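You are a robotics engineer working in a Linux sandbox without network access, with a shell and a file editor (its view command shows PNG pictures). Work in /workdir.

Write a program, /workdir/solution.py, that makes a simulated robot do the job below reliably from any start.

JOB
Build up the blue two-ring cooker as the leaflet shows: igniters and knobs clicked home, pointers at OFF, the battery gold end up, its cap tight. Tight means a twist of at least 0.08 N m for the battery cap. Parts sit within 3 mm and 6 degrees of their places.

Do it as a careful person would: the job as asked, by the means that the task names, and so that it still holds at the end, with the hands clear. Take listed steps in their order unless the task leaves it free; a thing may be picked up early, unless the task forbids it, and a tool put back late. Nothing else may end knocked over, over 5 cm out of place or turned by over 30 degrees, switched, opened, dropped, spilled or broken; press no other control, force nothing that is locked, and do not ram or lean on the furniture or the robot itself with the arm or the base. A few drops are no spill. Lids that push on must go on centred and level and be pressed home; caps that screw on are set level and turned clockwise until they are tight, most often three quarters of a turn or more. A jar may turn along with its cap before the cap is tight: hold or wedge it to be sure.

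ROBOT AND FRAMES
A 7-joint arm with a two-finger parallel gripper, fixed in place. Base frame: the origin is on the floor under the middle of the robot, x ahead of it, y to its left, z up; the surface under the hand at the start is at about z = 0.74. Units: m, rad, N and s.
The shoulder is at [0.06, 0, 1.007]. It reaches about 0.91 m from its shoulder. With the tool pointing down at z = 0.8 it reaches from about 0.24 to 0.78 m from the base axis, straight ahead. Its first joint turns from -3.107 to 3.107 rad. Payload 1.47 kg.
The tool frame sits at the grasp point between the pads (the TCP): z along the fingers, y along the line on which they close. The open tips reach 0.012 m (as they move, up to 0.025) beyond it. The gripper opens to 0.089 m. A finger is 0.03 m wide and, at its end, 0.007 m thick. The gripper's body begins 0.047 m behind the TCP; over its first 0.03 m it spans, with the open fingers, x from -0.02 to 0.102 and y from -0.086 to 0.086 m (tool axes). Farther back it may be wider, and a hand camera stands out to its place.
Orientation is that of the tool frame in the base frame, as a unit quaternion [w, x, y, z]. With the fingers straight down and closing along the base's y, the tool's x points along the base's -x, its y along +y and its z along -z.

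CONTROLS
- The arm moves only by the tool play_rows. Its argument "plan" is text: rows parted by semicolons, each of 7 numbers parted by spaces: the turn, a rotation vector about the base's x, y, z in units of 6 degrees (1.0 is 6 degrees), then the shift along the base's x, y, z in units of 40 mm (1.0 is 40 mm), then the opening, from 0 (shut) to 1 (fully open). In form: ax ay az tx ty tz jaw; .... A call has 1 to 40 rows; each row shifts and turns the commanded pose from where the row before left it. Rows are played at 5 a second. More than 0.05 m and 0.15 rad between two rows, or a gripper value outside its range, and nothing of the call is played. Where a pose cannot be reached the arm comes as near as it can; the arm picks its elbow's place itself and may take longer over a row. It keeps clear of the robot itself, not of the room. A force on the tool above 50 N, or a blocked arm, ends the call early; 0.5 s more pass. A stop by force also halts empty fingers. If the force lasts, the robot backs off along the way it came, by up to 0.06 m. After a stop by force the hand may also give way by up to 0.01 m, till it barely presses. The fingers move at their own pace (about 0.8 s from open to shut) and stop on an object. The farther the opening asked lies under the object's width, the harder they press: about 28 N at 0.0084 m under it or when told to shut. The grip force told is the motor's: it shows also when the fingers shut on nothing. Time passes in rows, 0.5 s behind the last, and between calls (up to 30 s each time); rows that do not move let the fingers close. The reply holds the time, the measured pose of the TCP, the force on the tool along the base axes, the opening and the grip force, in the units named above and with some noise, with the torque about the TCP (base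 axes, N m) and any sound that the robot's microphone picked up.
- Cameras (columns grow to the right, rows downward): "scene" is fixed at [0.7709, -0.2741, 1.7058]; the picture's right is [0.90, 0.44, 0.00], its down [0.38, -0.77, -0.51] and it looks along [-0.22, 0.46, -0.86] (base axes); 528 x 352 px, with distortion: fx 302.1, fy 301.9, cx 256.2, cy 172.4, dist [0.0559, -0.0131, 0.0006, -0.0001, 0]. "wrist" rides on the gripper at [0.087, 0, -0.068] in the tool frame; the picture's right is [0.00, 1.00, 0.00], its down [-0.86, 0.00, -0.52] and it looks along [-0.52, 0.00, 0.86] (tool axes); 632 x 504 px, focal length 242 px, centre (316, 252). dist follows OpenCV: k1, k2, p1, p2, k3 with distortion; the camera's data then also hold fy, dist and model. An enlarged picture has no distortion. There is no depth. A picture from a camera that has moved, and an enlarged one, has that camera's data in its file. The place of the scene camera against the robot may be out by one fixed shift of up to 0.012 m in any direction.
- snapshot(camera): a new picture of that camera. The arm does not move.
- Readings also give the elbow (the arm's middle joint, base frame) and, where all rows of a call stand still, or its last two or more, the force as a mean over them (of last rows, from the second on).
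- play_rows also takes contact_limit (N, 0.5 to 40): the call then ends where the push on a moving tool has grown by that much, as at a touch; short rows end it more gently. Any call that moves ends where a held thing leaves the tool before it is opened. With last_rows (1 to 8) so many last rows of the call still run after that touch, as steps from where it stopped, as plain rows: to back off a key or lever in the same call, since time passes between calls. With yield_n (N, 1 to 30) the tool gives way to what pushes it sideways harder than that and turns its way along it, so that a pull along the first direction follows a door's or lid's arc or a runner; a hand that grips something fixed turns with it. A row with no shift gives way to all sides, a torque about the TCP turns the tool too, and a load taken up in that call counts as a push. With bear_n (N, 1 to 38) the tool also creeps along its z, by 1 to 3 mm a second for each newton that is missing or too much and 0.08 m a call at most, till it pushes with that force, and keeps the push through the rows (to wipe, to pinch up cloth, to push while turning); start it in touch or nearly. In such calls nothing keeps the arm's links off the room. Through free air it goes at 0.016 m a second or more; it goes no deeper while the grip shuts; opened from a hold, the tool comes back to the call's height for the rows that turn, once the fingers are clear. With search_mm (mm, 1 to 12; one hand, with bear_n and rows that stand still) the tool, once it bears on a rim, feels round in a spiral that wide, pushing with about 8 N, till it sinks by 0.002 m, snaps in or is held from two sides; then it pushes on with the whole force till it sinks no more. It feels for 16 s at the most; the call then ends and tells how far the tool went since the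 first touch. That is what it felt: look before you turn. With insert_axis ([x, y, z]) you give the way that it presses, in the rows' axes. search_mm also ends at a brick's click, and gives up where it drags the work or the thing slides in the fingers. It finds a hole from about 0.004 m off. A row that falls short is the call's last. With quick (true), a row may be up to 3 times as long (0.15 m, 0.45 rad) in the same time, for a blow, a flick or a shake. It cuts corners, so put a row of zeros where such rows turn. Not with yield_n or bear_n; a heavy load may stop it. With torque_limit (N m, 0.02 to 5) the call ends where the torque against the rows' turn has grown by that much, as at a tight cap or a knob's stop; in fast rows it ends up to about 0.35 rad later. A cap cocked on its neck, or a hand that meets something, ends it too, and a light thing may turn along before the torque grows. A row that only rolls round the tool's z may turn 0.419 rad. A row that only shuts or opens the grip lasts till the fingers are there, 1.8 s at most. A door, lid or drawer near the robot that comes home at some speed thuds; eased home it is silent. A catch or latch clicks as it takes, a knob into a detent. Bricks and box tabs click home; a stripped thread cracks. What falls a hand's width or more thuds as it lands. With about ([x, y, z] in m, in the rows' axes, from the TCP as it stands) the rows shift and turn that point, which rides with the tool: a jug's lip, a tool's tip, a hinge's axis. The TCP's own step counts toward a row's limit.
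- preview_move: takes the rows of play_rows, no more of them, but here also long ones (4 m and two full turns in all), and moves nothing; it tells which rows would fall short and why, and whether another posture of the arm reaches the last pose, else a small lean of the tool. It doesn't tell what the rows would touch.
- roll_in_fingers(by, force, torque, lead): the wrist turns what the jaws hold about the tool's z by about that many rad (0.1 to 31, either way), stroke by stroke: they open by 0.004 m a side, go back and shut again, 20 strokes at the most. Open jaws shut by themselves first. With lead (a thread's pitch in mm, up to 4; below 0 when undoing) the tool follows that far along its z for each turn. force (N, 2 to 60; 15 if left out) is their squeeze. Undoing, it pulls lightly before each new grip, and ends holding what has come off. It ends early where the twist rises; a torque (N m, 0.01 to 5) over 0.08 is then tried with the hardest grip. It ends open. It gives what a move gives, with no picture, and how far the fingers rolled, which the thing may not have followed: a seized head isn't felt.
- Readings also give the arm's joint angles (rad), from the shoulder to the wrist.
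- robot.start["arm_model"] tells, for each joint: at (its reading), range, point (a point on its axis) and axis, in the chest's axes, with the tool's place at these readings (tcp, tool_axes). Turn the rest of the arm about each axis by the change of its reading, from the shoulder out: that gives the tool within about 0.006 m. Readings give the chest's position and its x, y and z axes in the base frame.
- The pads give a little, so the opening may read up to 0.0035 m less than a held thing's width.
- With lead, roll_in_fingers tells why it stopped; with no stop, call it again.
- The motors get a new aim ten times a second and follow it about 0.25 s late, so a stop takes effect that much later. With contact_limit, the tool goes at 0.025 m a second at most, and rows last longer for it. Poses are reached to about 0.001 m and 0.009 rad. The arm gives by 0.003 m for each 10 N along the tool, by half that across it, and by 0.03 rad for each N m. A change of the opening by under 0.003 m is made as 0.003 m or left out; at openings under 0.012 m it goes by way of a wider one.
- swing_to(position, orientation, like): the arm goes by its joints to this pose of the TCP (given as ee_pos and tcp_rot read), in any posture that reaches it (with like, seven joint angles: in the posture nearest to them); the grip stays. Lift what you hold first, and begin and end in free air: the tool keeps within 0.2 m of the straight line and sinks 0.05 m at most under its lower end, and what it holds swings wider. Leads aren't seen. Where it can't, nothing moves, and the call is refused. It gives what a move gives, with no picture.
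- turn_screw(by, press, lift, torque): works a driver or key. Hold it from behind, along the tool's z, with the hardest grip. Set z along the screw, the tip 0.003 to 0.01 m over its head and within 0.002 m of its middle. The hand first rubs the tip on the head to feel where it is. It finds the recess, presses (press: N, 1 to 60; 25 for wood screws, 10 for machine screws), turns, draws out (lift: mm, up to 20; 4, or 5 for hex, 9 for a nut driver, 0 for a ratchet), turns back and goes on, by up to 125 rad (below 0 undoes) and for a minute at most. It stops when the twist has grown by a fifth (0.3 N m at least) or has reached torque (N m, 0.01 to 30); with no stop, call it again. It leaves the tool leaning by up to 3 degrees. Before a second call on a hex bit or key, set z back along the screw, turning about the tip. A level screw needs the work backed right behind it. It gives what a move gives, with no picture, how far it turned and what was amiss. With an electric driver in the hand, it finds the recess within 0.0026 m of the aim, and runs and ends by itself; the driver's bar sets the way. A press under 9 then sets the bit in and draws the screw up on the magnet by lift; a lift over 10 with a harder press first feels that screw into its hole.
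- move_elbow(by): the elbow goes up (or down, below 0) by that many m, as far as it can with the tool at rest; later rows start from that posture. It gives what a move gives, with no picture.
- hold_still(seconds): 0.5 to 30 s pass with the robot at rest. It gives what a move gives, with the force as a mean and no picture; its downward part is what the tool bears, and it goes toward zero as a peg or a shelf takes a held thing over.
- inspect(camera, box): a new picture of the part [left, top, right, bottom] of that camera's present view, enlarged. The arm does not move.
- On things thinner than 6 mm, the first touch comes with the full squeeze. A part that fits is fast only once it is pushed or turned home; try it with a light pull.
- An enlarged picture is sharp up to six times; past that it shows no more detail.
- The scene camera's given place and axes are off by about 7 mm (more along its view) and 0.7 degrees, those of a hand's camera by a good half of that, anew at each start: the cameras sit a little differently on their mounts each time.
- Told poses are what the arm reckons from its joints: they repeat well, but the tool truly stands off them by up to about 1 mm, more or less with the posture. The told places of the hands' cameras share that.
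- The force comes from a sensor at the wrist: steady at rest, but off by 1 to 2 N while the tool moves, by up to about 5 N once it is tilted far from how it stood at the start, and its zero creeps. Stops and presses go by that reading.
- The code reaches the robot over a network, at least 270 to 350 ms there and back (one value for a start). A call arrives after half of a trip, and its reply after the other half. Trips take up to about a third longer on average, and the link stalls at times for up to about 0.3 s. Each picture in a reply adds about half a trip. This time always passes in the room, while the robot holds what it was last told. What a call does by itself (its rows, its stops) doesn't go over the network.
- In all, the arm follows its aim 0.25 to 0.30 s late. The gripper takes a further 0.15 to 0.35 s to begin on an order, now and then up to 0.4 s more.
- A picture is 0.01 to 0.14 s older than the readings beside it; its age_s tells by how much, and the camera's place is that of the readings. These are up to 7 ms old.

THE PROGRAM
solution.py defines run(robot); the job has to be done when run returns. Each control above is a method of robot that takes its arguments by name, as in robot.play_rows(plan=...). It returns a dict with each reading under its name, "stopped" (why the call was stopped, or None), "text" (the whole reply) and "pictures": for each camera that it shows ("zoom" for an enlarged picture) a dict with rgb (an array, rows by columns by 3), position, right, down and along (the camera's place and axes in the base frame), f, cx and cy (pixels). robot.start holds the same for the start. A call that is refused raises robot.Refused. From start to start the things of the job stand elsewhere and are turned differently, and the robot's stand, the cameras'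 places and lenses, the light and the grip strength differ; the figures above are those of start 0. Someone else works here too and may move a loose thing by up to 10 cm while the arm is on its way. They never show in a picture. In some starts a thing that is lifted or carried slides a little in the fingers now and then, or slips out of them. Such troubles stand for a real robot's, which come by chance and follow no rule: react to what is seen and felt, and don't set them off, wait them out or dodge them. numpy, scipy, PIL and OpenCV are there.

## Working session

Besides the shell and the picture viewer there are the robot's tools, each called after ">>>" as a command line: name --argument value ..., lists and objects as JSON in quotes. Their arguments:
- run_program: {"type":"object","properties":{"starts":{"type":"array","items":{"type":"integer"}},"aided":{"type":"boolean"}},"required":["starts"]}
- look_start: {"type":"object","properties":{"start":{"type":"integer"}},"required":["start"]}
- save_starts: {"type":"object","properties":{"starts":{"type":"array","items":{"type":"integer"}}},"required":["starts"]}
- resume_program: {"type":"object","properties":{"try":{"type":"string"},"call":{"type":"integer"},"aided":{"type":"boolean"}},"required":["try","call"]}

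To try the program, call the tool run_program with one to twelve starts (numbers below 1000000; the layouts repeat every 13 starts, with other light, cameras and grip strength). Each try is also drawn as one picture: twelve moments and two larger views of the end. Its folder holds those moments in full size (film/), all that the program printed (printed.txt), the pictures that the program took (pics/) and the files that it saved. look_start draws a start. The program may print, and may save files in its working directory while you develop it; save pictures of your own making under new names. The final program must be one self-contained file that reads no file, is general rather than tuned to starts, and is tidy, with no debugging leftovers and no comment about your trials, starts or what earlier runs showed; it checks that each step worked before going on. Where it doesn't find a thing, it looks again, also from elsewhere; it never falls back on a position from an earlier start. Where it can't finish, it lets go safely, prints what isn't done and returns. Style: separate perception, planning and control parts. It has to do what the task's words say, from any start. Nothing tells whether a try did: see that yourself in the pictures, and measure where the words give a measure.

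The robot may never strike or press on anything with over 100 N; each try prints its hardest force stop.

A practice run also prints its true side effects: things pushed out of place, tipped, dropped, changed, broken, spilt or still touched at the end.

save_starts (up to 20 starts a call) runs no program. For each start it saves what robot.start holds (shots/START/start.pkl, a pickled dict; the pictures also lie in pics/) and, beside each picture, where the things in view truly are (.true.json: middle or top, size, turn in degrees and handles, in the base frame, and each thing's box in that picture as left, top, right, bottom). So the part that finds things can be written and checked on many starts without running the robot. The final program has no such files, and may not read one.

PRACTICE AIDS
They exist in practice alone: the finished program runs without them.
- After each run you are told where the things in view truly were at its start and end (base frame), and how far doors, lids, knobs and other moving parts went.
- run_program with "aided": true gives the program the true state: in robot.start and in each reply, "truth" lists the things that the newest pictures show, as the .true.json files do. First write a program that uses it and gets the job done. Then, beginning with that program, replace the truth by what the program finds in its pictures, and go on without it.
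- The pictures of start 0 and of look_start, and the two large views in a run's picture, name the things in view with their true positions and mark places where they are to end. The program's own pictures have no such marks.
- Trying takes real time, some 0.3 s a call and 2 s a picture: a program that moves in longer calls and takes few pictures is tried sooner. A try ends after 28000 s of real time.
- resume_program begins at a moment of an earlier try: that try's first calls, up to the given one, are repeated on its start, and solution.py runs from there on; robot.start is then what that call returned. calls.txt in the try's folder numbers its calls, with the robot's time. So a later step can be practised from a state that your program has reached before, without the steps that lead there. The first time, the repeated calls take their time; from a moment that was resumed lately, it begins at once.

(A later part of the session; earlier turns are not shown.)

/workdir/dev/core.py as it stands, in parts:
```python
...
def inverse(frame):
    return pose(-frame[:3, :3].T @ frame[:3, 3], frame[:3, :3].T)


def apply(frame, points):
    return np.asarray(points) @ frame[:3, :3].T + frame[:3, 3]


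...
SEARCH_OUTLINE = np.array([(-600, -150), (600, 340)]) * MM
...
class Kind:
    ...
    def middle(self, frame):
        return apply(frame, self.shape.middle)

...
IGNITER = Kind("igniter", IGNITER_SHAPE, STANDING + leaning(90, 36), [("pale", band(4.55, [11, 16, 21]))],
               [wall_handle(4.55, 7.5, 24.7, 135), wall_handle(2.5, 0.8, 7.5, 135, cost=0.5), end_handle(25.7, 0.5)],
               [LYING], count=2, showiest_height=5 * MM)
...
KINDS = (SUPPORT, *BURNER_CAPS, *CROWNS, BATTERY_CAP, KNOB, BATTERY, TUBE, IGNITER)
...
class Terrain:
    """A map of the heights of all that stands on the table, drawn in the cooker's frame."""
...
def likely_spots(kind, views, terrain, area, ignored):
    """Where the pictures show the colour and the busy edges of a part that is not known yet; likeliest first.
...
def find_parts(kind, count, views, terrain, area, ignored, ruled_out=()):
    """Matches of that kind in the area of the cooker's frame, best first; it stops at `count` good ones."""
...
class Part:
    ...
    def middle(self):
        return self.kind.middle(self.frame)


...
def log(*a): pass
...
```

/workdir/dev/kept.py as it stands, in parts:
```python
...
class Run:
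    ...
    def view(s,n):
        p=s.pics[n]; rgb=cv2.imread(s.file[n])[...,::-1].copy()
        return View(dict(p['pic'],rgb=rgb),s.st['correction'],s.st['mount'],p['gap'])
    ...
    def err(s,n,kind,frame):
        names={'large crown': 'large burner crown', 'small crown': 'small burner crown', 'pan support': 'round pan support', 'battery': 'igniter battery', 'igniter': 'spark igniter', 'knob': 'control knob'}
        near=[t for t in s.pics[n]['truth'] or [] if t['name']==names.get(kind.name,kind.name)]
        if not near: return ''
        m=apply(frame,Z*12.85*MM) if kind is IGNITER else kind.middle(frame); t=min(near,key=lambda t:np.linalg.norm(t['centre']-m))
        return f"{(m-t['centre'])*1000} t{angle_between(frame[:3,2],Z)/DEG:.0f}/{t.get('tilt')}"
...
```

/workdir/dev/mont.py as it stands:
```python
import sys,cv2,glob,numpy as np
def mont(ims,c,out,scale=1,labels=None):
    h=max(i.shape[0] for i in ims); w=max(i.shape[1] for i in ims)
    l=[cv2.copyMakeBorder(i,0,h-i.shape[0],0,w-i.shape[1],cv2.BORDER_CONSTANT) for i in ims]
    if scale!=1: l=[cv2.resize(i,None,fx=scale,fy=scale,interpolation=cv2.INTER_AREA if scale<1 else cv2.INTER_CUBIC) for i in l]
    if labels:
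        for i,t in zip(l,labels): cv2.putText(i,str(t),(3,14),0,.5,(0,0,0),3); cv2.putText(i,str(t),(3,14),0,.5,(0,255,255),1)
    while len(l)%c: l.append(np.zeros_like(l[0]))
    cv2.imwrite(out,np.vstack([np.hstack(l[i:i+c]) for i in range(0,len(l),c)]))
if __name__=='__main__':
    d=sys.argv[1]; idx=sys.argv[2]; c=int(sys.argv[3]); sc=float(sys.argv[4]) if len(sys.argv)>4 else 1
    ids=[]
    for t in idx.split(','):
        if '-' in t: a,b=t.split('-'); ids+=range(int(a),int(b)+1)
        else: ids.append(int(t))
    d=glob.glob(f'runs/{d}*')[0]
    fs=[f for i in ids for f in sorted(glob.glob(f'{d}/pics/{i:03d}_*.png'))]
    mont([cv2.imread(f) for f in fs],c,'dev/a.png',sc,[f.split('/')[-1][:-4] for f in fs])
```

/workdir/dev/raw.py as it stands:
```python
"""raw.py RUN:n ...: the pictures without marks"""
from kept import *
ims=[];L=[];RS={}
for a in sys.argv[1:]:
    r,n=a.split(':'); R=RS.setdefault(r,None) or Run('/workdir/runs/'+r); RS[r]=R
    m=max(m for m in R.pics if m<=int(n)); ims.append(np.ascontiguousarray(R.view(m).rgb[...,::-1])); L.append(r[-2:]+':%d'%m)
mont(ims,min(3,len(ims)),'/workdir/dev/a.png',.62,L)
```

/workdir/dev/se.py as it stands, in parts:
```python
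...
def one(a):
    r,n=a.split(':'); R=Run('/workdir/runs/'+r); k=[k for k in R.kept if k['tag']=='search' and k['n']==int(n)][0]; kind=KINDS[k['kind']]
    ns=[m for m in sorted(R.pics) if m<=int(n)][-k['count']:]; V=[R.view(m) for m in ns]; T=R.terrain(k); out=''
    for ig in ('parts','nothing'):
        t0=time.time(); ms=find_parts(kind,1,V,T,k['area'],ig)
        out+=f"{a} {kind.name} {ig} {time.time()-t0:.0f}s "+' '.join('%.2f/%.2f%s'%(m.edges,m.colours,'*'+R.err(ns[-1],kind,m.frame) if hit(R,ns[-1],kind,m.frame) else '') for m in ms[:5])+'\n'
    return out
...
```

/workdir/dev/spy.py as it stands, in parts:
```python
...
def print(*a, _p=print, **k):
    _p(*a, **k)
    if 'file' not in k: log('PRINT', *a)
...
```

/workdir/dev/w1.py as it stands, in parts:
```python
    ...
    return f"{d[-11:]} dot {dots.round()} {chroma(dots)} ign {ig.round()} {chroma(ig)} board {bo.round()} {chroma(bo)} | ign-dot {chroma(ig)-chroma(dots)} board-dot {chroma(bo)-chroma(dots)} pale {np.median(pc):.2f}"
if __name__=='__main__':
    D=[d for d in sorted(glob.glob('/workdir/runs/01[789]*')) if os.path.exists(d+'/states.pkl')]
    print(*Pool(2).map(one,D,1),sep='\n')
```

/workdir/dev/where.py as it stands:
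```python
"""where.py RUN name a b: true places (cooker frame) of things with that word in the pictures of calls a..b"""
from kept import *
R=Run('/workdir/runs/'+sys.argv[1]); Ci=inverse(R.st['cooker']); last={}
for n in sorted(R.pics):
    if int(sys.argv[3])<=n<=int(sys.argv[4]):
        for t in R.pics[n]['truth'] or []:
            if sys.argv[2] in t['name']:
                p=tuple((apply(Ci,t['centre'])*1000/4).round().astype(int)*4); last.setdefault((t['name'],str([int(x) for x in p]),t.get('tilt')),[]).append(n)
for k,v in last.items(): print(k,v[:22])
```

```bash
cd /workdir/dev; cat > g1.py <<'EOF'
"""Igniter candidates in the surveys: rank of the true spots, and scores."""
from kept import *
from multiprocessing import Pool
def one(d):
    R=Run(d); s0=R.states[0]; ns=[n for n in sorted(R.pics) if n<=s0['n']][-10:]; V=[R.view(n) for n in ns]; C=R.st['cooker']
    T=np.unique(np.round([t['centre'] for n in ns for t in R.pics[n]['truth'] if t['name']=='spark igniter'],3),axis=0)
    terr=Terrain(C,[(KINDS[k].shape,f) for k,f,m,_ in s0['parts'] if not m and KINDS[k] is not IGNITER])
    spots=likely_spots(IGNITER,V,terr,SEARCH_OUTLINE,'cooker'); ranks=sorted({int(np.argmax(np.r_[np.linalg.norm((spots-t)[:,:2],axis=1)<.012,True])) for t in T})
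    ms=find_parts(IGNITER,2,V,terr,SEARCH_OUTLINE,'cooker')
    return f"{d[-11:]} ranks {ranks} "+' '.join('%.2f/%.2f%s'%(m.edges,m.colours,'*' if np.linalg.norm(T-IGNITER.middle(m.frame),axis=1).min()<.008 else str((apply(inverse(C),m.frame[:3,3])[:2]*1000).round().astype(int)).replace(' ',',').replace(',,',',')) for m in ms[:4])
if __name__=='__main__':
    D=[d for p in sys.argv[1].split(',') for d in sorted(glob.glob('/workdir/runs/'+p+'*')) if os.path.exists(d+'/states.pkl')]
    print(*Pool(2).map(one,D,1),sep='\n')
EOF
export OMP_NUM_THREADS=1 OPENBLAS_NUM_THREADS=1; time python3 g1.py 017,018,019
```

```text
017_start26 ranks [0, 1] 0.37/0.66* 0.27/0.59* 0.18/0.77[,389,-104] 0.22/0.26[-100,-132]
017_start27 ranks [0, 1] 0.37/1.00* 0.35/0.69* 0.21/0.70[394,217] 0.17/0.77[278,219]
017_start28 ranks [0, 1] 0.40/0.95* 0.37/0.92* 0.23/0.74[415,221] 0.29/0.23[-621,131]
017_start29 ranks [0, 1] 0.38/0.62* 0.38/0.58* 0.18/1.00[403,-72] 0.16/0.80[406,-67]
017_start30 ranks [0, 1] 0.37/0.82* 0.27/0.65[,86,-72] 0.23/0.74* 0.20/0.72[293,220]
017_start31 ranks [0, 1] 0.49/0.97* 0.39/0.69* 0.25/0.84[298,219] 0.22/0.74[405,-68]
017_start32 ranks [0, 1] 0.39/0.51* 0.33/0.54* 0.25/0.93[-397,-144] 0.23/0.75[-305,-162]
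017_start33 ranks [0, 1] 0.38/0.99* 0.29/0.91* 0.24/0.94[-501,-142] 0.22/0.67[-405,,89]
017_start35 ranks [0, 1] 0.42/1.00* 0.29/0.78* 0.23/1.00[257,275] 0.20/0.59[-307,218]
017_start36 ranks [0, 1] 0.42/1.00* 0.40/0.83* 0.23/0.94[296,290] 0.23/0.96[-463,-143]
017_start37 ranks [0, 2] 0.38/0.72* 0.34/0.67[299,219] 0.32/0.70* 0.31/0.87[410,201]
017_start38 ranks [0, 1] 0.45/1.00* 0.37/0.73* 0.32/0.79[104,-72] 0.24/0.62[258,219]
018_start39 ranks [0, 1] 0.39/0.81* 0.37/0.40[-449,-158] 0.25/0.60* 0.28/0.40[396,-72]
018_start40 ranks [0, 1] 0.39/1.00* 0.37/0.74* 0.32/0.87[426,219] 0.26/0.32[-619,129]
018_start41 ranks [0, 1] 0.43/0.93* 0.39/0.92* 0.24/0.78[384,215] 0.20/0.76[-473,-143]
018_start43 ranks [0, 1] 0.39/0.84* 0.33/0.67* 0.29/0.80[292,219] 0.24/0.99[408,-73]
018_start45 ranks [0, 1] 0.40/0.60* 0.38/0.66* 0.25/0.47[-146,-163] 0.21/0.77[,241,-154]
018_start46 ranks [0, 1] 0.39/0.95* 0.30/0.85* 0.27/0.54[-405,,89] 0.22/0.84[-501,-142]
018_start47 ranks [0, 1] 0.37/0.99* 0.36/0.72* 0.23/0.91[409,198] 0.18/0.63[-442,-164]
018_start48 ranks [0, 1] 0.42/1.00* 0.28/0.72* 0.28/0.91[-621,130] 0.18/0.70[-226,-164]
018_start49 ranks [0, 1] 0.42/1.00* 0.42/0.77* 0.33/1.00[-492,-144] 0.31/0.87[-206,-144]
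018_start50 ranks [0, 1] 0.37/0.83* 0.35/0.62* 0.26/0.70[,80,-72] 0.23/0.38[,392,-163]
018_start51 ranks [0, 2] 0.48/1.00* 0.34/0.73* 0.20/0.68[-102,-165] 0.17/0.89[,394,-165]
019_start52 ranks [0, 1] 0.37/0.83* 0.27/0.61* 0.21/0.83[,391,-104] 0.17/0.72[109,-94]
019_start53 ranks [0, 1] 0.39/0.96* 0.38/0.76* 0.21/0.72[393,215] 0.30/0.26[-620,131]
019_start54 ranks [0, 1] 0.41/0.94* 0.35/0.91* 0.28/0.63[404,-63] 0.18/0.40[287,205]
019_start55 ranks [0, 1] 0.38/0.96* 0.35/0.73* 0.28/0.77[-455,-144] 0.22/0.25[344,223]
019_start56 ranks [0, 1] 0.38/0.77* 0.31/0.89[291,221] 0.28/0.65* 0.25/0.63[,86,-72]
019_start57 ranks [0, 1] 0.49/0.99* 0.38/0.74* 0.29/0.39[-406,-47] 0.19/0.83[-162,-72]
019_start58 ranks [0, 3] 0.31/0.57* 0.25/0.90[415,-72] 0.23/0.74[,-69,-139] 0.29/0.30*
019_start59 ranks [0, 1] 0.39/0.99* 0.29/0.84* 0.26/0.46[-621,132] 0.29/0.30[-406,,90]
019_start60 ranks [0, 1] 0.41/0.86* 0.35/0.60* 0.26/0.73[-438,-165] 0.24/1.00[407,-73]
019_start61 ranks [0, 1] 0.42/0.96* 0.31/0.76* 0.26/0.94[259,304] 0.18/0.76[394,221]
019_start62 ranks [0, 1] 0.44/1.00* 0.38/0.78* 0.30/0.81[-211,-138] 0.26/0.91[-341,-163]
019_start63 ranks [0, 3] 0.34/0.83* 0.30/0.47[331,219] 0.27/0.30* 0.19/0.85[429,224]
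real	1m25.836s
user	2m45.135s
sys	0m0.786s
```

```bash
cd /workdir/dev; cat > ml.py <<'EOF'
import re,glob,sys,numpy as np,collections
T=collections.defaultdict(list);F=collections.defaultdict(list)
for f in sorted(sum((glob.glob(f'/workdir/runs/{p}*/log.txt') for p in sys.argv[1].split(',')),[])):
    for l in open(f):
        m=re.match(r'\[(\d+)\] measure (.*) e (\S+) c (\S+) moved .*<est-true \[(.*?)\] tilt (\S+)/(\S+)>',l)
        if m:
            err=np.linalg.norm(np.array(m[5].split(),float)); (T if err<3.5 else F)[m[2]].append((float(m[3]),float(m[4]),f.split('/')[3][1:3]+'_'+f.split('/')[3][9:]+':'+m[1],round(err)))
for k in T:
    print(k,len(T[k]),len(F[k])); ok=lambda e,c:e>.44 and c>.25 or e>.53 and c>.1
    print('  true rejected',[' '.join(map(str,x)) for x in sorted(T[k]) if not ok(*x[:2])][:14]); print('  false top',[' '.join(map(str,x)) for x in sorted(F[k])[::-1][:7]])
EOF
python3 ml.py 017,018,019
```

```text
igniter 300 75
  true rejected ['0.48 0.23 19_63:421 1', '0.51 0.04 19_60:106 1']
  false top ['0.41 0.57 17_37:208 380', '0.4 0.58 17_37:214 380', '0.4 0.55 17_37:229 379', '0.3 0.4 19_60:376 247', '0.27 0.35 19_63:211 386', '0.26 0.0 19_58:129 160', '0.25 0.4 19_63:282 220']
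mixing tube 210 20
  true rejected ['0.26 0.96 18_39:398 2']
  false top ['0.4 0.0 18_46:394 120', '0.34 0.0 18_46:494 105', '0.33 0.03 18_39:376 184', '0.32 0.0 18_47:377 127', '0.26 0.0 18_48:299 379', '0.26 0.0 18_46:355 163', '0.25 0.0 18_47:338 194']
large crown 115 37
  true rejected ['0.2 0.4 19_63:1050 3']
  false top ['0.32 0.4 19_53:626 85', '0.28 0.45 18_40:394 11', '0.27 0.4 19_53:620 138', '0.26 0.4 19_55:466 54', '0.22 0.4 19_53:807 210', '0.2 0.5 19_63:1120 509', '0.2 0.4 19_63:1114 103']
small crown 123 13
  true rejected []
  false top ['0.33 0.4 19_63:885 184', '0.33 0.24 18_43:467 384', '0.21 0.4 19_53:875 71', '0.21 0.4 19_53:869 71', '0.16 0.49 18_43:473 271', '0.15 0.29 19_63:897 154', '0.12 0.57 18_43:563 399']
large burner cap 151 5
  true rejected []
  false top ['0.73 0.41 17_32:716 5', '0.72 0.91 17_32:402 5', '0.65 0.68 17_32:372 6', '0.06 0.18 17_26:432 59', '0.05 0.07 17_26:425 60']
small burner cap 167 2
  true rejected []
  false top ['0.01 0.0 19_60:901 76', '0.01 0.0 19_60:894 77']
pan support 274 6
  true rejected []
  false top ['0.47 0.4 18_45:669 44', '0.37 0.4 18_45:662 49', '0.07 0.15 18_39:905 57', '0.06 0.08 18_39:898 57', '0.05 0.06 19_59:905 78', '0.04 0.03 19_59:911 80']
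battery 106 5
  true rejected []
  false top ['0.37 0.4 19_54:870 11', '0.25 0.0 19_54:1052 97', '0.24 0.22 18_39:503 356', '0.19 0.23 18_39:1074 342', '0.16 0.0 19_54:877 61']
battery cap 101 2
  true rejected []
  false top ['0.04 0.0 17_27:587 89', '0.03 0.0 17_27:580 102']
knob 294 35
  true rejected ['0.17 0.9 19_54:1386 2']
  false top ['0.43 0.8 19_56:877 15', '0.37 0.06 19_54:1452 277', '0.31 0.83 19_54:1358 248', '0.24 0.66 19_56:871 4', '0.24 0.09 19_54:1564 91', '0.22 0.67 19_54:1365 203', '0.22 0.62 19_54:1124 4']
```

```bash
cd /workdir; grep -A40 "Traceback" runs/019_start60/log.txt | tail -20 | cut -c1-170; echo; awk -F'[][]' '$2>=80 && $2<=470' runs/019_start60/log.txt | grep "igniter" | cut -c1-170 | head -30;  cd dev; python3 where.py 019_start60 "spark" 60 470;  python3 where.py 019_start54 "knob" 1080 1650; awk -F'[][]' '$2>=1100 && $2<=1400' ../runs/019_start54/log.txt | cut -c1-170 | head -40; grep "STOP.*force on" -B6 -A3 ../runs/019_start54/log.txt | cut -c1-170
```

```text
    ~~~~~~~~~~~^^^^^^^^^^^^
  File "solution.py", line 1975, in insert
    if not self.look_at_hold(view):
           ~~~~~~~~~~~~~~~~~^^^^^^
  File "solution.py", line 1935, in look_at_hold
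    match = locate_held(kind, frame, view, self.site.terrain())
  File "solution.py", line 1191, in locate_held
    loose = best_match(kind, frames, cutouts, terrain, HELD_LOOSELY, pinch)
  File "solution.py", line 1165, in best_match
    matches = [rate(kind, frame, cutouts, shifts, terrain) for frame, shifts in fits]
               ~~~~^^^^^^^^^^^^^^^^^^^^^^^^^^^^^^^^^^^^^^^
  File "solution.py", line 1146, in rate
    lengthwise = np.real(bearings * np.conj(np.average(bearings, weights=weights)))
                                            ~~~~~~~~~~^^^^^^^^^^^^^^^^^^^^^^^^^^^
    raise ZeroDivisionError(
        "Weights sum to zero, can't be normalized")
ZeroDivisionError: Weights sum to zero, can't be normalized

[1037] PRINT  average

[83] PRINT left igniter: dropped for practice
[94] search igniter ['0.48/0.40', '0.26/0.30', '0.20/0.40', '0.20/0.40', '0.19/0.36'] <est-true [-103.   145.3   45.7] tilt 7/90>
[100] measure igniter e 0.03 c 0.40 moved [-2.  -1.1  0.1] <est-true [-105.2  143.9   45.9] tilt 16/90>
[106] measure igniter e 0.51 c 0.04 moved [ 0.1 -0.2  0.6] <est-true [ 0.4 -0.1 -0.5] tilt 90/90>
[112] measure igniter e 0.18 c 0.40 moved [ 0.1  5.2 -5.1] <est-true [41.3 92.4 44.9] tilt 82/90>
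[112] search igniter ['0.20/0.40', '0.23/0.22', '0.30/0.00', '0.15/0.51', '0.16/0.40'] <est-true [116.8 -65.1  47. ] tilt 91/90>
[118] measure igniter e 0.19 c 0.40 moved [-1.4  0.1  3.2] <est-true [117.7 -67.4  49.7] tilt 73/90>
[154] search igniter ['0.31/0.66', '0.27/0.40', '0.20/0.45', '0.21/0.40', '0.17/0.80'] <est-true [-285.3  152.2   -8.7] tilt 100/90>
[160] measure igniter e 0.09 c 0.00 moved [-0.3  0.5 -1.6] <est-true [-285.6  152.7  -10.2] tilt 107/90>
[166] measure igniter e 0.21 c 0.40 moved [-0.5 -0.2 -1.3] <est-true [154.7 199.5  43.9] tilt 82/90>
[172] measure igniter e 0.20 c 0.04 moved [-2.   1.9  1.2] <est-true [  33.7 -195.3  -10.4] tilt 100/90>
[172] search igniter ['0.18/0.82', '0.22/0.40', '0.17/0.40', '0.30/0.00', '0.16/0.40'] <est-true [-95.5  24.9  -3.8] tilt 101/90>
[179] measure igniter e 0.18 c 0.84 moved [-0.1  0.7 -0.3] <est-true [-95.8  25.6  -3.9] tilt 109/90>
[185] measure igniter e 0.11 c 0.40 moved [-1.1  0.8 -0.9] <est-true [-10.2 215.7  55.6] tilt 86/90>
[263] measure igniter e 0.50 c 0.75 moved [ 0.4 -0.1  0.5] <est-true [0.3 0.  0.4] tilt 90/90>
[312] search igniter ['0.19/0.80', '0.22/0.34', '0.20/0.40', '0.19/0.39', '0.17/0.39'] <est-true [ 295.1 -229.8  -11.1] tilt 92/90>
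[318] measure igniter e 0.17 c 0.30 moved [ 1.  -3.6 -2.9] <est-true [ 296.3 -233.5  -14.4] tilt 80/90>
[324] measure igniter e 0.11 c 0.08 moved [-1.3  0.5 -2.3] <est-true [  17.7 -164.7   -4. ] tilt 107/90>
[324] search igniter ['0.35/0.94', '0.16/0.99', '0.17/0.40', '0.19/0.24', '0.26/0.03'] <est-true [304.8  51.6 -10. ] tilt 86/90>
[330] measure igniter e 0.03 c 0.40 moved [ 0.5 -1.3 -1.4] <est-true [305.1  50.5 -11. ] tilt 97/90>
[370] search igniter ['0.29/1.00', '0.21/0.40', '0.18/0.40', '0.16/0.40', '0.16/0.40'] <est-true [ 90.8 251.1   0.9] tilt 89/90>
[376] measure igniter e 0.30 c 0.40 moved [-3.4  2.   8.8] <est-true [110.  213.6  57.8] tilt 85/90>
[376] search igniter ['0.26/0.36', '0.25/0.40', '0.24/0.36', '0.22/0.22', '0.26/0.05'] <est-true [ 48.  307.6   0. ] tilt 94/90>
[382] measure igniter e 0.07 c 0.40 moved [-1.5 -1.5 -0.3] <est-true [151.5  99.3  53.5] tilt 103/90>
[422] search igniter ['0.29/0.40', '0.23/0.64', '0.23/0.45', '0.27/0.27', '0.19/0.43'] <est-true [ 7.2 54.2 49.5] tilt 93/90>
[428] measure igniter e 0.23 c 0.40 moved [-0.7  0.8 -2.1] <est-true [ 6.6 55.  47.3] tilt 91/90>
[434] measure igniter e 0.20 c 0.01 moved [ 5.8  2.  -8.9] <est-true [-53.7 -57.4 -18.5] tilt 99/90>
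[440] measure igniter e 0.09 c 0.00 moved [ 0.  -1.1 -1.4] <est-true [  13.2 -146.9  -13.4] tilt 125/90>
[440] search igniter ['0.24/0.97', '0.28/0.20', '0.17/1.00', '0.37/0.00', '0.13/0.32'] <est-true [  71.6 -151.8   -2.5] tilt 102/90>
[446] measure igniter e 0.16 c 0.00 moved [ 4.4 -8.7 -9.3] <est-true [  75.8 -160.6  -12.1] tilt 91/90>
('spark igniter', '[-224, -132, -60]', 90) [62, 65, 68, 71, 75]
('spark igniter', '[228, -32, -48]', 90) [62, 65, 68, 71, 75, 88, 91, 94, 97, 100, 103, 106, 109, 112, 115, 118, 121, 124, 127, 130, 133, 136]
('spark igniter', '[-128, -56, -48]', 90) [88, 91, 94, 97, 100, 103, 106, 109, 112, 115, 118, 121, 124, 127, 130, 133, 136, 139, 142, 145, 148, 151]
('control knob', '[-140, -88, -40]', 0) [1086, 1089, 1092, 1095, 1099]
('control knob', '[140, -108, -48]', 32) [1086, 1089, 1092, 1095, 1099, 1112, 1115, 1118, 1121, 1124, 1127, 1130, 1133, 1136, 1139, 1142, 1149, 1152, 1155, 1158, 1161, 1164]
('control knob', '[-88, -68, -36]', 109) [1112, 1115, 1118, 1121, 1124, 1127, 1130, 1133, 1136, 1139, 1142, 1149, 1152, 1155, 1158, 1161, 1164, 1167, 1170, 1173, 1176, 1179]
[1102] at grasp [0.2 0.2 0.6] [ 0.3  0.1 -0.3]
[1103] gripped gap 11.9 of 12.0 [0.3 0.1 0. ]
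[1106] DROP row 17 of 25 [-93.6 -17.4  80.1]
[1107] PRINT left knob: dropped for practice
[1118] search knob ['0.48/0.89', '0.14/0.46', '0.19/0.16', '0.18/0.00', '0.11/0.18'] <est-true [-1.9 -0.6 -2.4] tilt 123/109>
[1124] measure knob e 0.22 c 0.62 moved [ 2.6  2.3 -1.1] <est-true [ 0.7  1.6 -3.5] tilt 132/109>
[1124] search knob ['0.40/0.70', '0.34/0.53', '0.19/0.44', '0.18/0.40', '0.16/0.27'] <est-true [171.8 124.   95.9] tilt 45/109>
[1130] measure knob e 0.21 c 0.00 moved [  6.3   6.3 -38. ] <est-true [178.1 130.3  57.9] tilt 28/109>
[1136] measure knob e 0.05 c 0.30 moved [-0.3 -1.3 -3.7] <est-true [152.3  83.5  46.9] tilt 120/109>
[1146] swing
[1176] search knob ['0.21/0.13', '0.12/0.31', '0.13/0.21', '0.15/0.08', '0.12/0.18'] <est-true [ -1.7 139.2  30. ] tilt 62/109>
[1176] search knob ['0.38/0.88', '0.26/0.57', '0.20/0.61', '0.28/0.28', '0.18/0.50'] <est-true [130.9 202.7  65.6] tilt 170/32>
[1182] measure knob e 0.14 c 1.00 moved [0.3 2.7 1.1] <est-true [131.2 205.4  66.7] tilt 50/32>
[1188] measure knob e 0.16 c 0.95 moved [9.3 0.8 8.5] <est-true [106.7 145.7  64.9] tilt 99/32>
[1225] search knob ['0.28/0.88', '0.20/0.69', '0.22/0.40', '0.33/0.00', '0.16/0.34'] <est-true [124.5 236.8  -2.1] tilt 28/109>
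[1231] measure knob e 0.13 c 0.00 moved [-0.4  1.6  5.2] <est-true [124.  238.4   3.1] tilt 31/109>
[1237] measure knob e 0.16 c 0.01 moved [-0.6  5.9  9.8] <est-true [83.7 58.1 10.9] tilt 63/32>
[1237] search knob ['0.24/0.77', '0.27/0.40', '0.19/0.78', '0.24/0.34', '0.10/0.56'] <est-true [136.4 115.   95.1] tilt 34/109>
[1243] measure knob e 0.09 c 0.07 moved [  8.4   3.8 -36.6] <est-true [144.8 118.7  58.5] tilt 52/109>
[1249] measure knob e 0.06 c 0.38 moved [-0.6  1.2 -0.2] <est-true [212.4  95.5  51.2] tilt 136/109>
[1285] search knob ['0.29/0.50', '0.24/0.55', '0.12/0.73', '0.12/0.68', '0.11/0.16'] <est-true [-21.3  90.8  -4.4] tilt 49/109>
[1292] swing
[1295] measure knob e 0.12 c 0.42 moved [0.9 2.3 1.1] <est-true [-20.4  93.   -3.2] tilt 56/109>
[1301] measure knob e 0.04 c 0.00 moved [-3.2  3.6 -3.5] <est-true [52.3 69.3  9.4] tilt 54/32>
[1301] search knob ['0.21/0.65', '0.17/0.79', '0.16/0.56', '0.10/0.56', '0.10/0.58'] <est-true [200.1 102.9  55.9] tilt 36/109>
[1307] measure knob e 0.11 c 0.24 moved [ 1.9  0.8 -0.1] <est-true [201.9 103.7  55.9] tilt 45/109>
[1313] measure knob e 0.07 c 0.41 moved [-0.4  0.1  0.3] <est-true [ 66.3 118.2  49.9] tilt 58/109>
[1349] search knob ['0.17/0.63', '0.29/0.00', '0.13/0.49', '0.22/0.06', '0.15/0.23'] <est-true [ 488.7 -119.2   -1. ] tilt 139/32>
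[1352] measure knob e 0.09 c 0.00 moved [-0.2 -0.7  0.2] <est-true [ 488.5 -119.9   -0.8] tilt 139/32>
[1352] search knob ['0.36/0.98', '0.21/0.74', '0.20/1.00', '0.19/0.47', '0.16/0.73'] <est-true [113.2 214.1  97.2] tilt 167/32>
[1358] measure knob e 0.31 c 0.83 moved [  2.7  -4.9 -30.9] <est-true [115.8 209.2  66.2] tilt 159/32>
[1365] measure knob e 0.22 c 0.67 moved [  0.9   4.  -10.4] <est-true [195.4  -0.4  55.5] tilt 98/109>
[1365] PRINT GAVE UP the knob was not found
[1365] ===== 8 left pan support clock 2896.4
[1371] measure pan support e 0.61 c 0.87 moved [-0.1 -0.1  0.1] <est-true [-1.1  0.2  0.5] tilt 0/0>
[1371] misfit 1.6 -0.6 0.2 [-1.7  0.1 -0.6]
[1371] ===== 12 left knob clock 2907.5
[1380] search knob ['0.40/1.00', '0.20/0.61', '0.20/0.56', '0.15/0.13', '0.18/0.02'] <est-true [-0.5  1.8 -5.5] tilt 133/109>
[1386] measure knob e 0.17 c 0.90 moved [ 0.6 -4.1  5.1] <est-true [ 0.1 -2.3 -0.4] tilt 92/109>
[1392] measure knob e 0.18 c 0.70 moved [-4.6  4.8 -8.5] <est-true [ 60.2 155.9  57. ] tilt 94/32>
[1066] gripped gap 28.6 of 29.2 [-0.5  0.1  0.4]
[1067] STOP roll_in_fingers it has come off its thread and is still held
[1067]    rolled -4.19 it has come off its thread and is still held 0.03
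[1073] hold e 0.56 shift [ 0.6 -0.3  1.2] turn [-0.3  3.   0. ] <est-true [ 1.1 -0.9 -2. ] tilt 3/2>
[1073] fixture [ 0.   0.2 -0. ]
[1078] lowered [ 1.2 -1.   3.3] lift 0.0 [-0.1  0.  -0.2]
[1079] STOP roll_in_fingers the force on the tool passed its limit at 50 N (the readings are from after the stop); the commanded pose is now the measured one
[1079]    rolled 0.0 the force on the tool passed its limit at 50 N (the readings are from after the stop); the commanded pose is now the measured one 0.03
[1080]    rolled 7.99 None 0.04
[1081] STOP roll_in_fingers the twist at the wrist rose to the torque asked for
```

```bash
cd /workdir; awk -F'[][]' '$2>=1055 && $2<=1095' runs/019_start54/log.txt | cut -c1-170; grep -E "^10(7[4-9]|8[0-3]) " runs/019_start54/replies.txt | sed -E 's/\| (joint angles|elbow|chest position|chest axes|joints allow)[^|]*//g' | cut -c1-560; cd dev; python3 raw.py 019_start60:103 019_start60:106 019_start60:1037 019_start54:1121 019_start54:1124 019_start59:109; awk -F'[][]' '$2>=83 && $2<=125' ../runs/019_start59/log.txt | cut -c1-170
```

```text
[1058] measure battery cap e 0.72 c 0.95 moved [0.3 0.2 1.8] <est-true [-1.2  0.7 -0.2] tilt 24/23>
[1058] misfit 4.9 4.0 23.6 [-0.1  0.7  5.1]
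[1058] move seat cost 0.2 w 29 tilt 24
[1062] hover e 0.74 shift [-0.1 -0.3 -0. ] <est-true [-1.3  0.4 -0.2] tilt 24/23>
[1065] at grasp [ 0.4  0.2 -0.1] [-0.4  0.   0.2]
[1066] gripped gap 28.6 of 29.2 [-0.5  0.1  0.4]
[1067] STOP roll_in_fingers it has come off its thread and is still held
[1067]    rolled -4.19 it has come off its thread and is still held 0.03
[1073] hold e 0.56 shift [ 0.6 -0.3  1.2] turn [-0.3  3.   0. ] <est-true [ 1.1 -0.9 -2. ] tilt 3/2>
[1073] fixture [ 0.   0.2 -0. ]
[1078] lowered [ 1.2 -1.   3.3] lift 0.0 [-0.1  0.  -0.2]
[1079] STOP roll_in_fingers the force on the tool passed its limit at 50 N (the readings are from after the stop); the commanded pose is now the measured one
[1079]    rolled 0.0 the force on the tool passed its limit at 50 N (the readings are from after the stop); the commanded pose is now the measured one 0.03
[1080]    rolled 7.99 None 0.04
[1081] STOP roll_in_fingers the twist at the wrist rose to the torque asked for
[1081]    rolled 6.49 the twist at the wrist rose to the torque asked for 0.04
[1089] measure battery cap e 0.76 c 0.82 moved [-2.8  2.1 -3.3] <est-true [-1.4 -0.2 -0.3] tilt 0/0>
[1089] misfit 2.0 -0.1 0.1 [-1.9 -0.2 -0.1]
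[1089] ===== 12 left knob clock 2216.5
[1095] measure knob e 0.65 c 0.87 moved [ 0.1  0.3 -0.1] <est-true [-1.2  0.2 -0. ] tilt 0/0>
[1095] move seat cost 0.2 w 12 tilt 7
1074 play_rows {} 1 clock: 2126.3 | ee_pos: [0.4924, 0.2535, 0.8707] | tcp_rot: [0.022, 0.383, 0.924, -0.008] | ft_force: [-1.1, 0.0, -0.4] | ft_torque: [-0.02, -0.15, 0.01] | finger_gap: 0.0286 | grasp_force: 28.0 
1075 play_rows {'contact_limit': 4} 7 clock: 2128.6 | ee_pos: [0.4917, 0.2534, 0.8478] | tcp_rot: [0.024, 0.383, 0.923, -0.012] | ft_force: [-1.1, 0.5, 0.1] | mean force: [-1.0, 0.37, 0.16] | ft_torque: [-0.08, -0.16, 0.0] | finger_gap: 0.0286 | grasp_force: 28.3 
1076 play_rows {} 3 clock: 2130.1 | ee_pos: [0.4925, 0.2534, 0.8483] | tcp_rot: [0.021, 0.383, 0.924, -0.014] | ft_force: [-1.1, 0.9, 0.1] | mean force: [-1.07, 0.49, 0.15] | ft_torque: [-0.14, -0.15, 0.0] | finger_gap: 0.0286 | grasp_force: 27.9 
1077 play_rows {} 2 clock: 2131.3 | ee_pos: [0.4924, 0.2533, 0.8482] | tcp_rot: [0.021, 0.383, 0.924, -0.014] | ft_force: [-0.9, 0.4, 0.0] | mean force: [-1.02, 0.54, 0.08] | ft_torque: [-0.06, -0.13, 0.0] | finger_gap: 0.0286 | grasp_force: 27.9 
1078 play_rows {'contact_limit': 4.0} 10 clock: 2133.5 | ee_pos: [0.4934, 0.2523, 0.8416] | tcp_rot: [0.02, 0.383, 0.924, -0.013] | ft_force: [-1.0, 0.4, -0.2] | ft_torque: [-0.1, -0.15, 0.01] | finger_gap: 0.0289 | grasp_force: 28.0 | stopped in row 6: the force on the tool changed by as much as was asked; the commanded pose now lies on the row's line, as far along as the tool got
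1079 roll_in_fingers {'by': 8, 'torque': 0.14, 'lead': np.float64(2.0)} 1 clock: 2135.3 | ee_pos: [0.488, 0.2577, 0.8422] | tcp_rot: [0.008, 0.38, 0.925, -0.01] | ft_force: [-5.5, 2.1, 0.1] | mean force: [-1.27, 0.35, 0.57] | ft_torque: [-0.01, 0.0, -0.01] | finger_gap: 0.0289 | grasp_force: 28.4 | stops so far: 1, the hardest at 50 N | stopped: the force on the tool passed its limit at 50 N (the readings are from after the stop); the commanded pose is now the measured one | fingers rolled: 0.0 | strokes: 0
1080 roll_in_fingers {'by': 8, 'torque': 0.14, 'lead': np.float64(2.0)} 1 clock: 2166.5 | ee_pos: [0.4911, 0.2537, 0.8402] | tcp_rot: [0.016, 0.949, 0.315, 0.003] | ft_force: [-1.1, 0.5, 0.3] | mean force: [-0.81, 0.4, 0.31] | ft_torque: [-0.08, -0.16, 0.0] | finger_gap: 0.0428 | grasp_force: 0.0 | stops so far: 1, the hardest at 50 N | fingers rolled: 7.994 | strokes: 4
1081 roll_in_fingers {'by': 8, 'torque': 0.14, 'lead': np.float64(2.0)} 1 clock: 2204.1 | ee_pos: [0.4913, 0.2534, 0.8381] | tcp_rot: [0.007, 0.997, 0.082, 0.008] | ft_force: [-0.6, 0.2, 0.3] | mean force: [-0.97, 0.2, 0.26] | ft_torque: [-0.04, -0.07, 0.0] | finger_gap: 0.0435 | grasp_force: 0.0 | stops so far: 1, the hardest at 50 N | fingers rolled: 6.493 | strokes: 5 | stopped: the twist at the wrist rose to the torque asked for
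1082 play_rows {} 2 clock: 2205.4 | ee_pos: [0.4913, 0.2534, 0.8381] | tcp_rot: [0.007, 0.997, 0.082, 0.008] | ft_force: [-0.7, 0.3, 0.3] | mean force: [-0.8, 0.29, 0.21] | ft_torque: [-0.05, -0.08, 0.0] | finger_gap: 0.0435 | grasp_force: 0.0 | stops so far: 1, the hardest at 50 N
1083 play_rows {} 6 clock: 2207.5 | ee_pos: [0.4913, 0.2532, 0.8832] | tcp_rot: [0.007, 0.997, 0.082, 0.008] | ft_force: [-0.7, 0.4, 0.0] | ft_torque: [-0.08, -0.08, 0.0] | finger_gap: 0.0435 | grasp_force: 0.1 | stops so far: 1, the hardest at 50 N
[83] PRINT left igniter: dropped for practice
[94] search igniter ['0.36/0.40', '0.26/0.47', '0.18/0.68', '0.21/0.40', '0.20/0.40'] <est-true [ 70.3 -49.9  53.1] tilt 11/90>
[100] measure igniter e 0.19 c 0.40 moved [-0.  -0.1  0.9] <est-true [ 70.3 -50.   54.1] tilt 12/90>
[106] measure igniter e 0.46 c 0.50 moved [0.1 0.4 0.4] <est-true [ 0.2 -0.   0.4] tilt 90/90>
[112] measure igniter e 0.47 c 0.46 moved [ 0.1  0.1 -0.2] <est-true [0.3 0.  0.3] tilt 90/90>
[112] PRINT left igniter: no way to take it was found
[120] measure igniter e 0.49 c 0.38 moved [ 0.2  0.2 -0.2] <est-true [0.5 0.2 0.1] tilt 90/90>
[120] PRINT left igniter: no way to take it was found
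```

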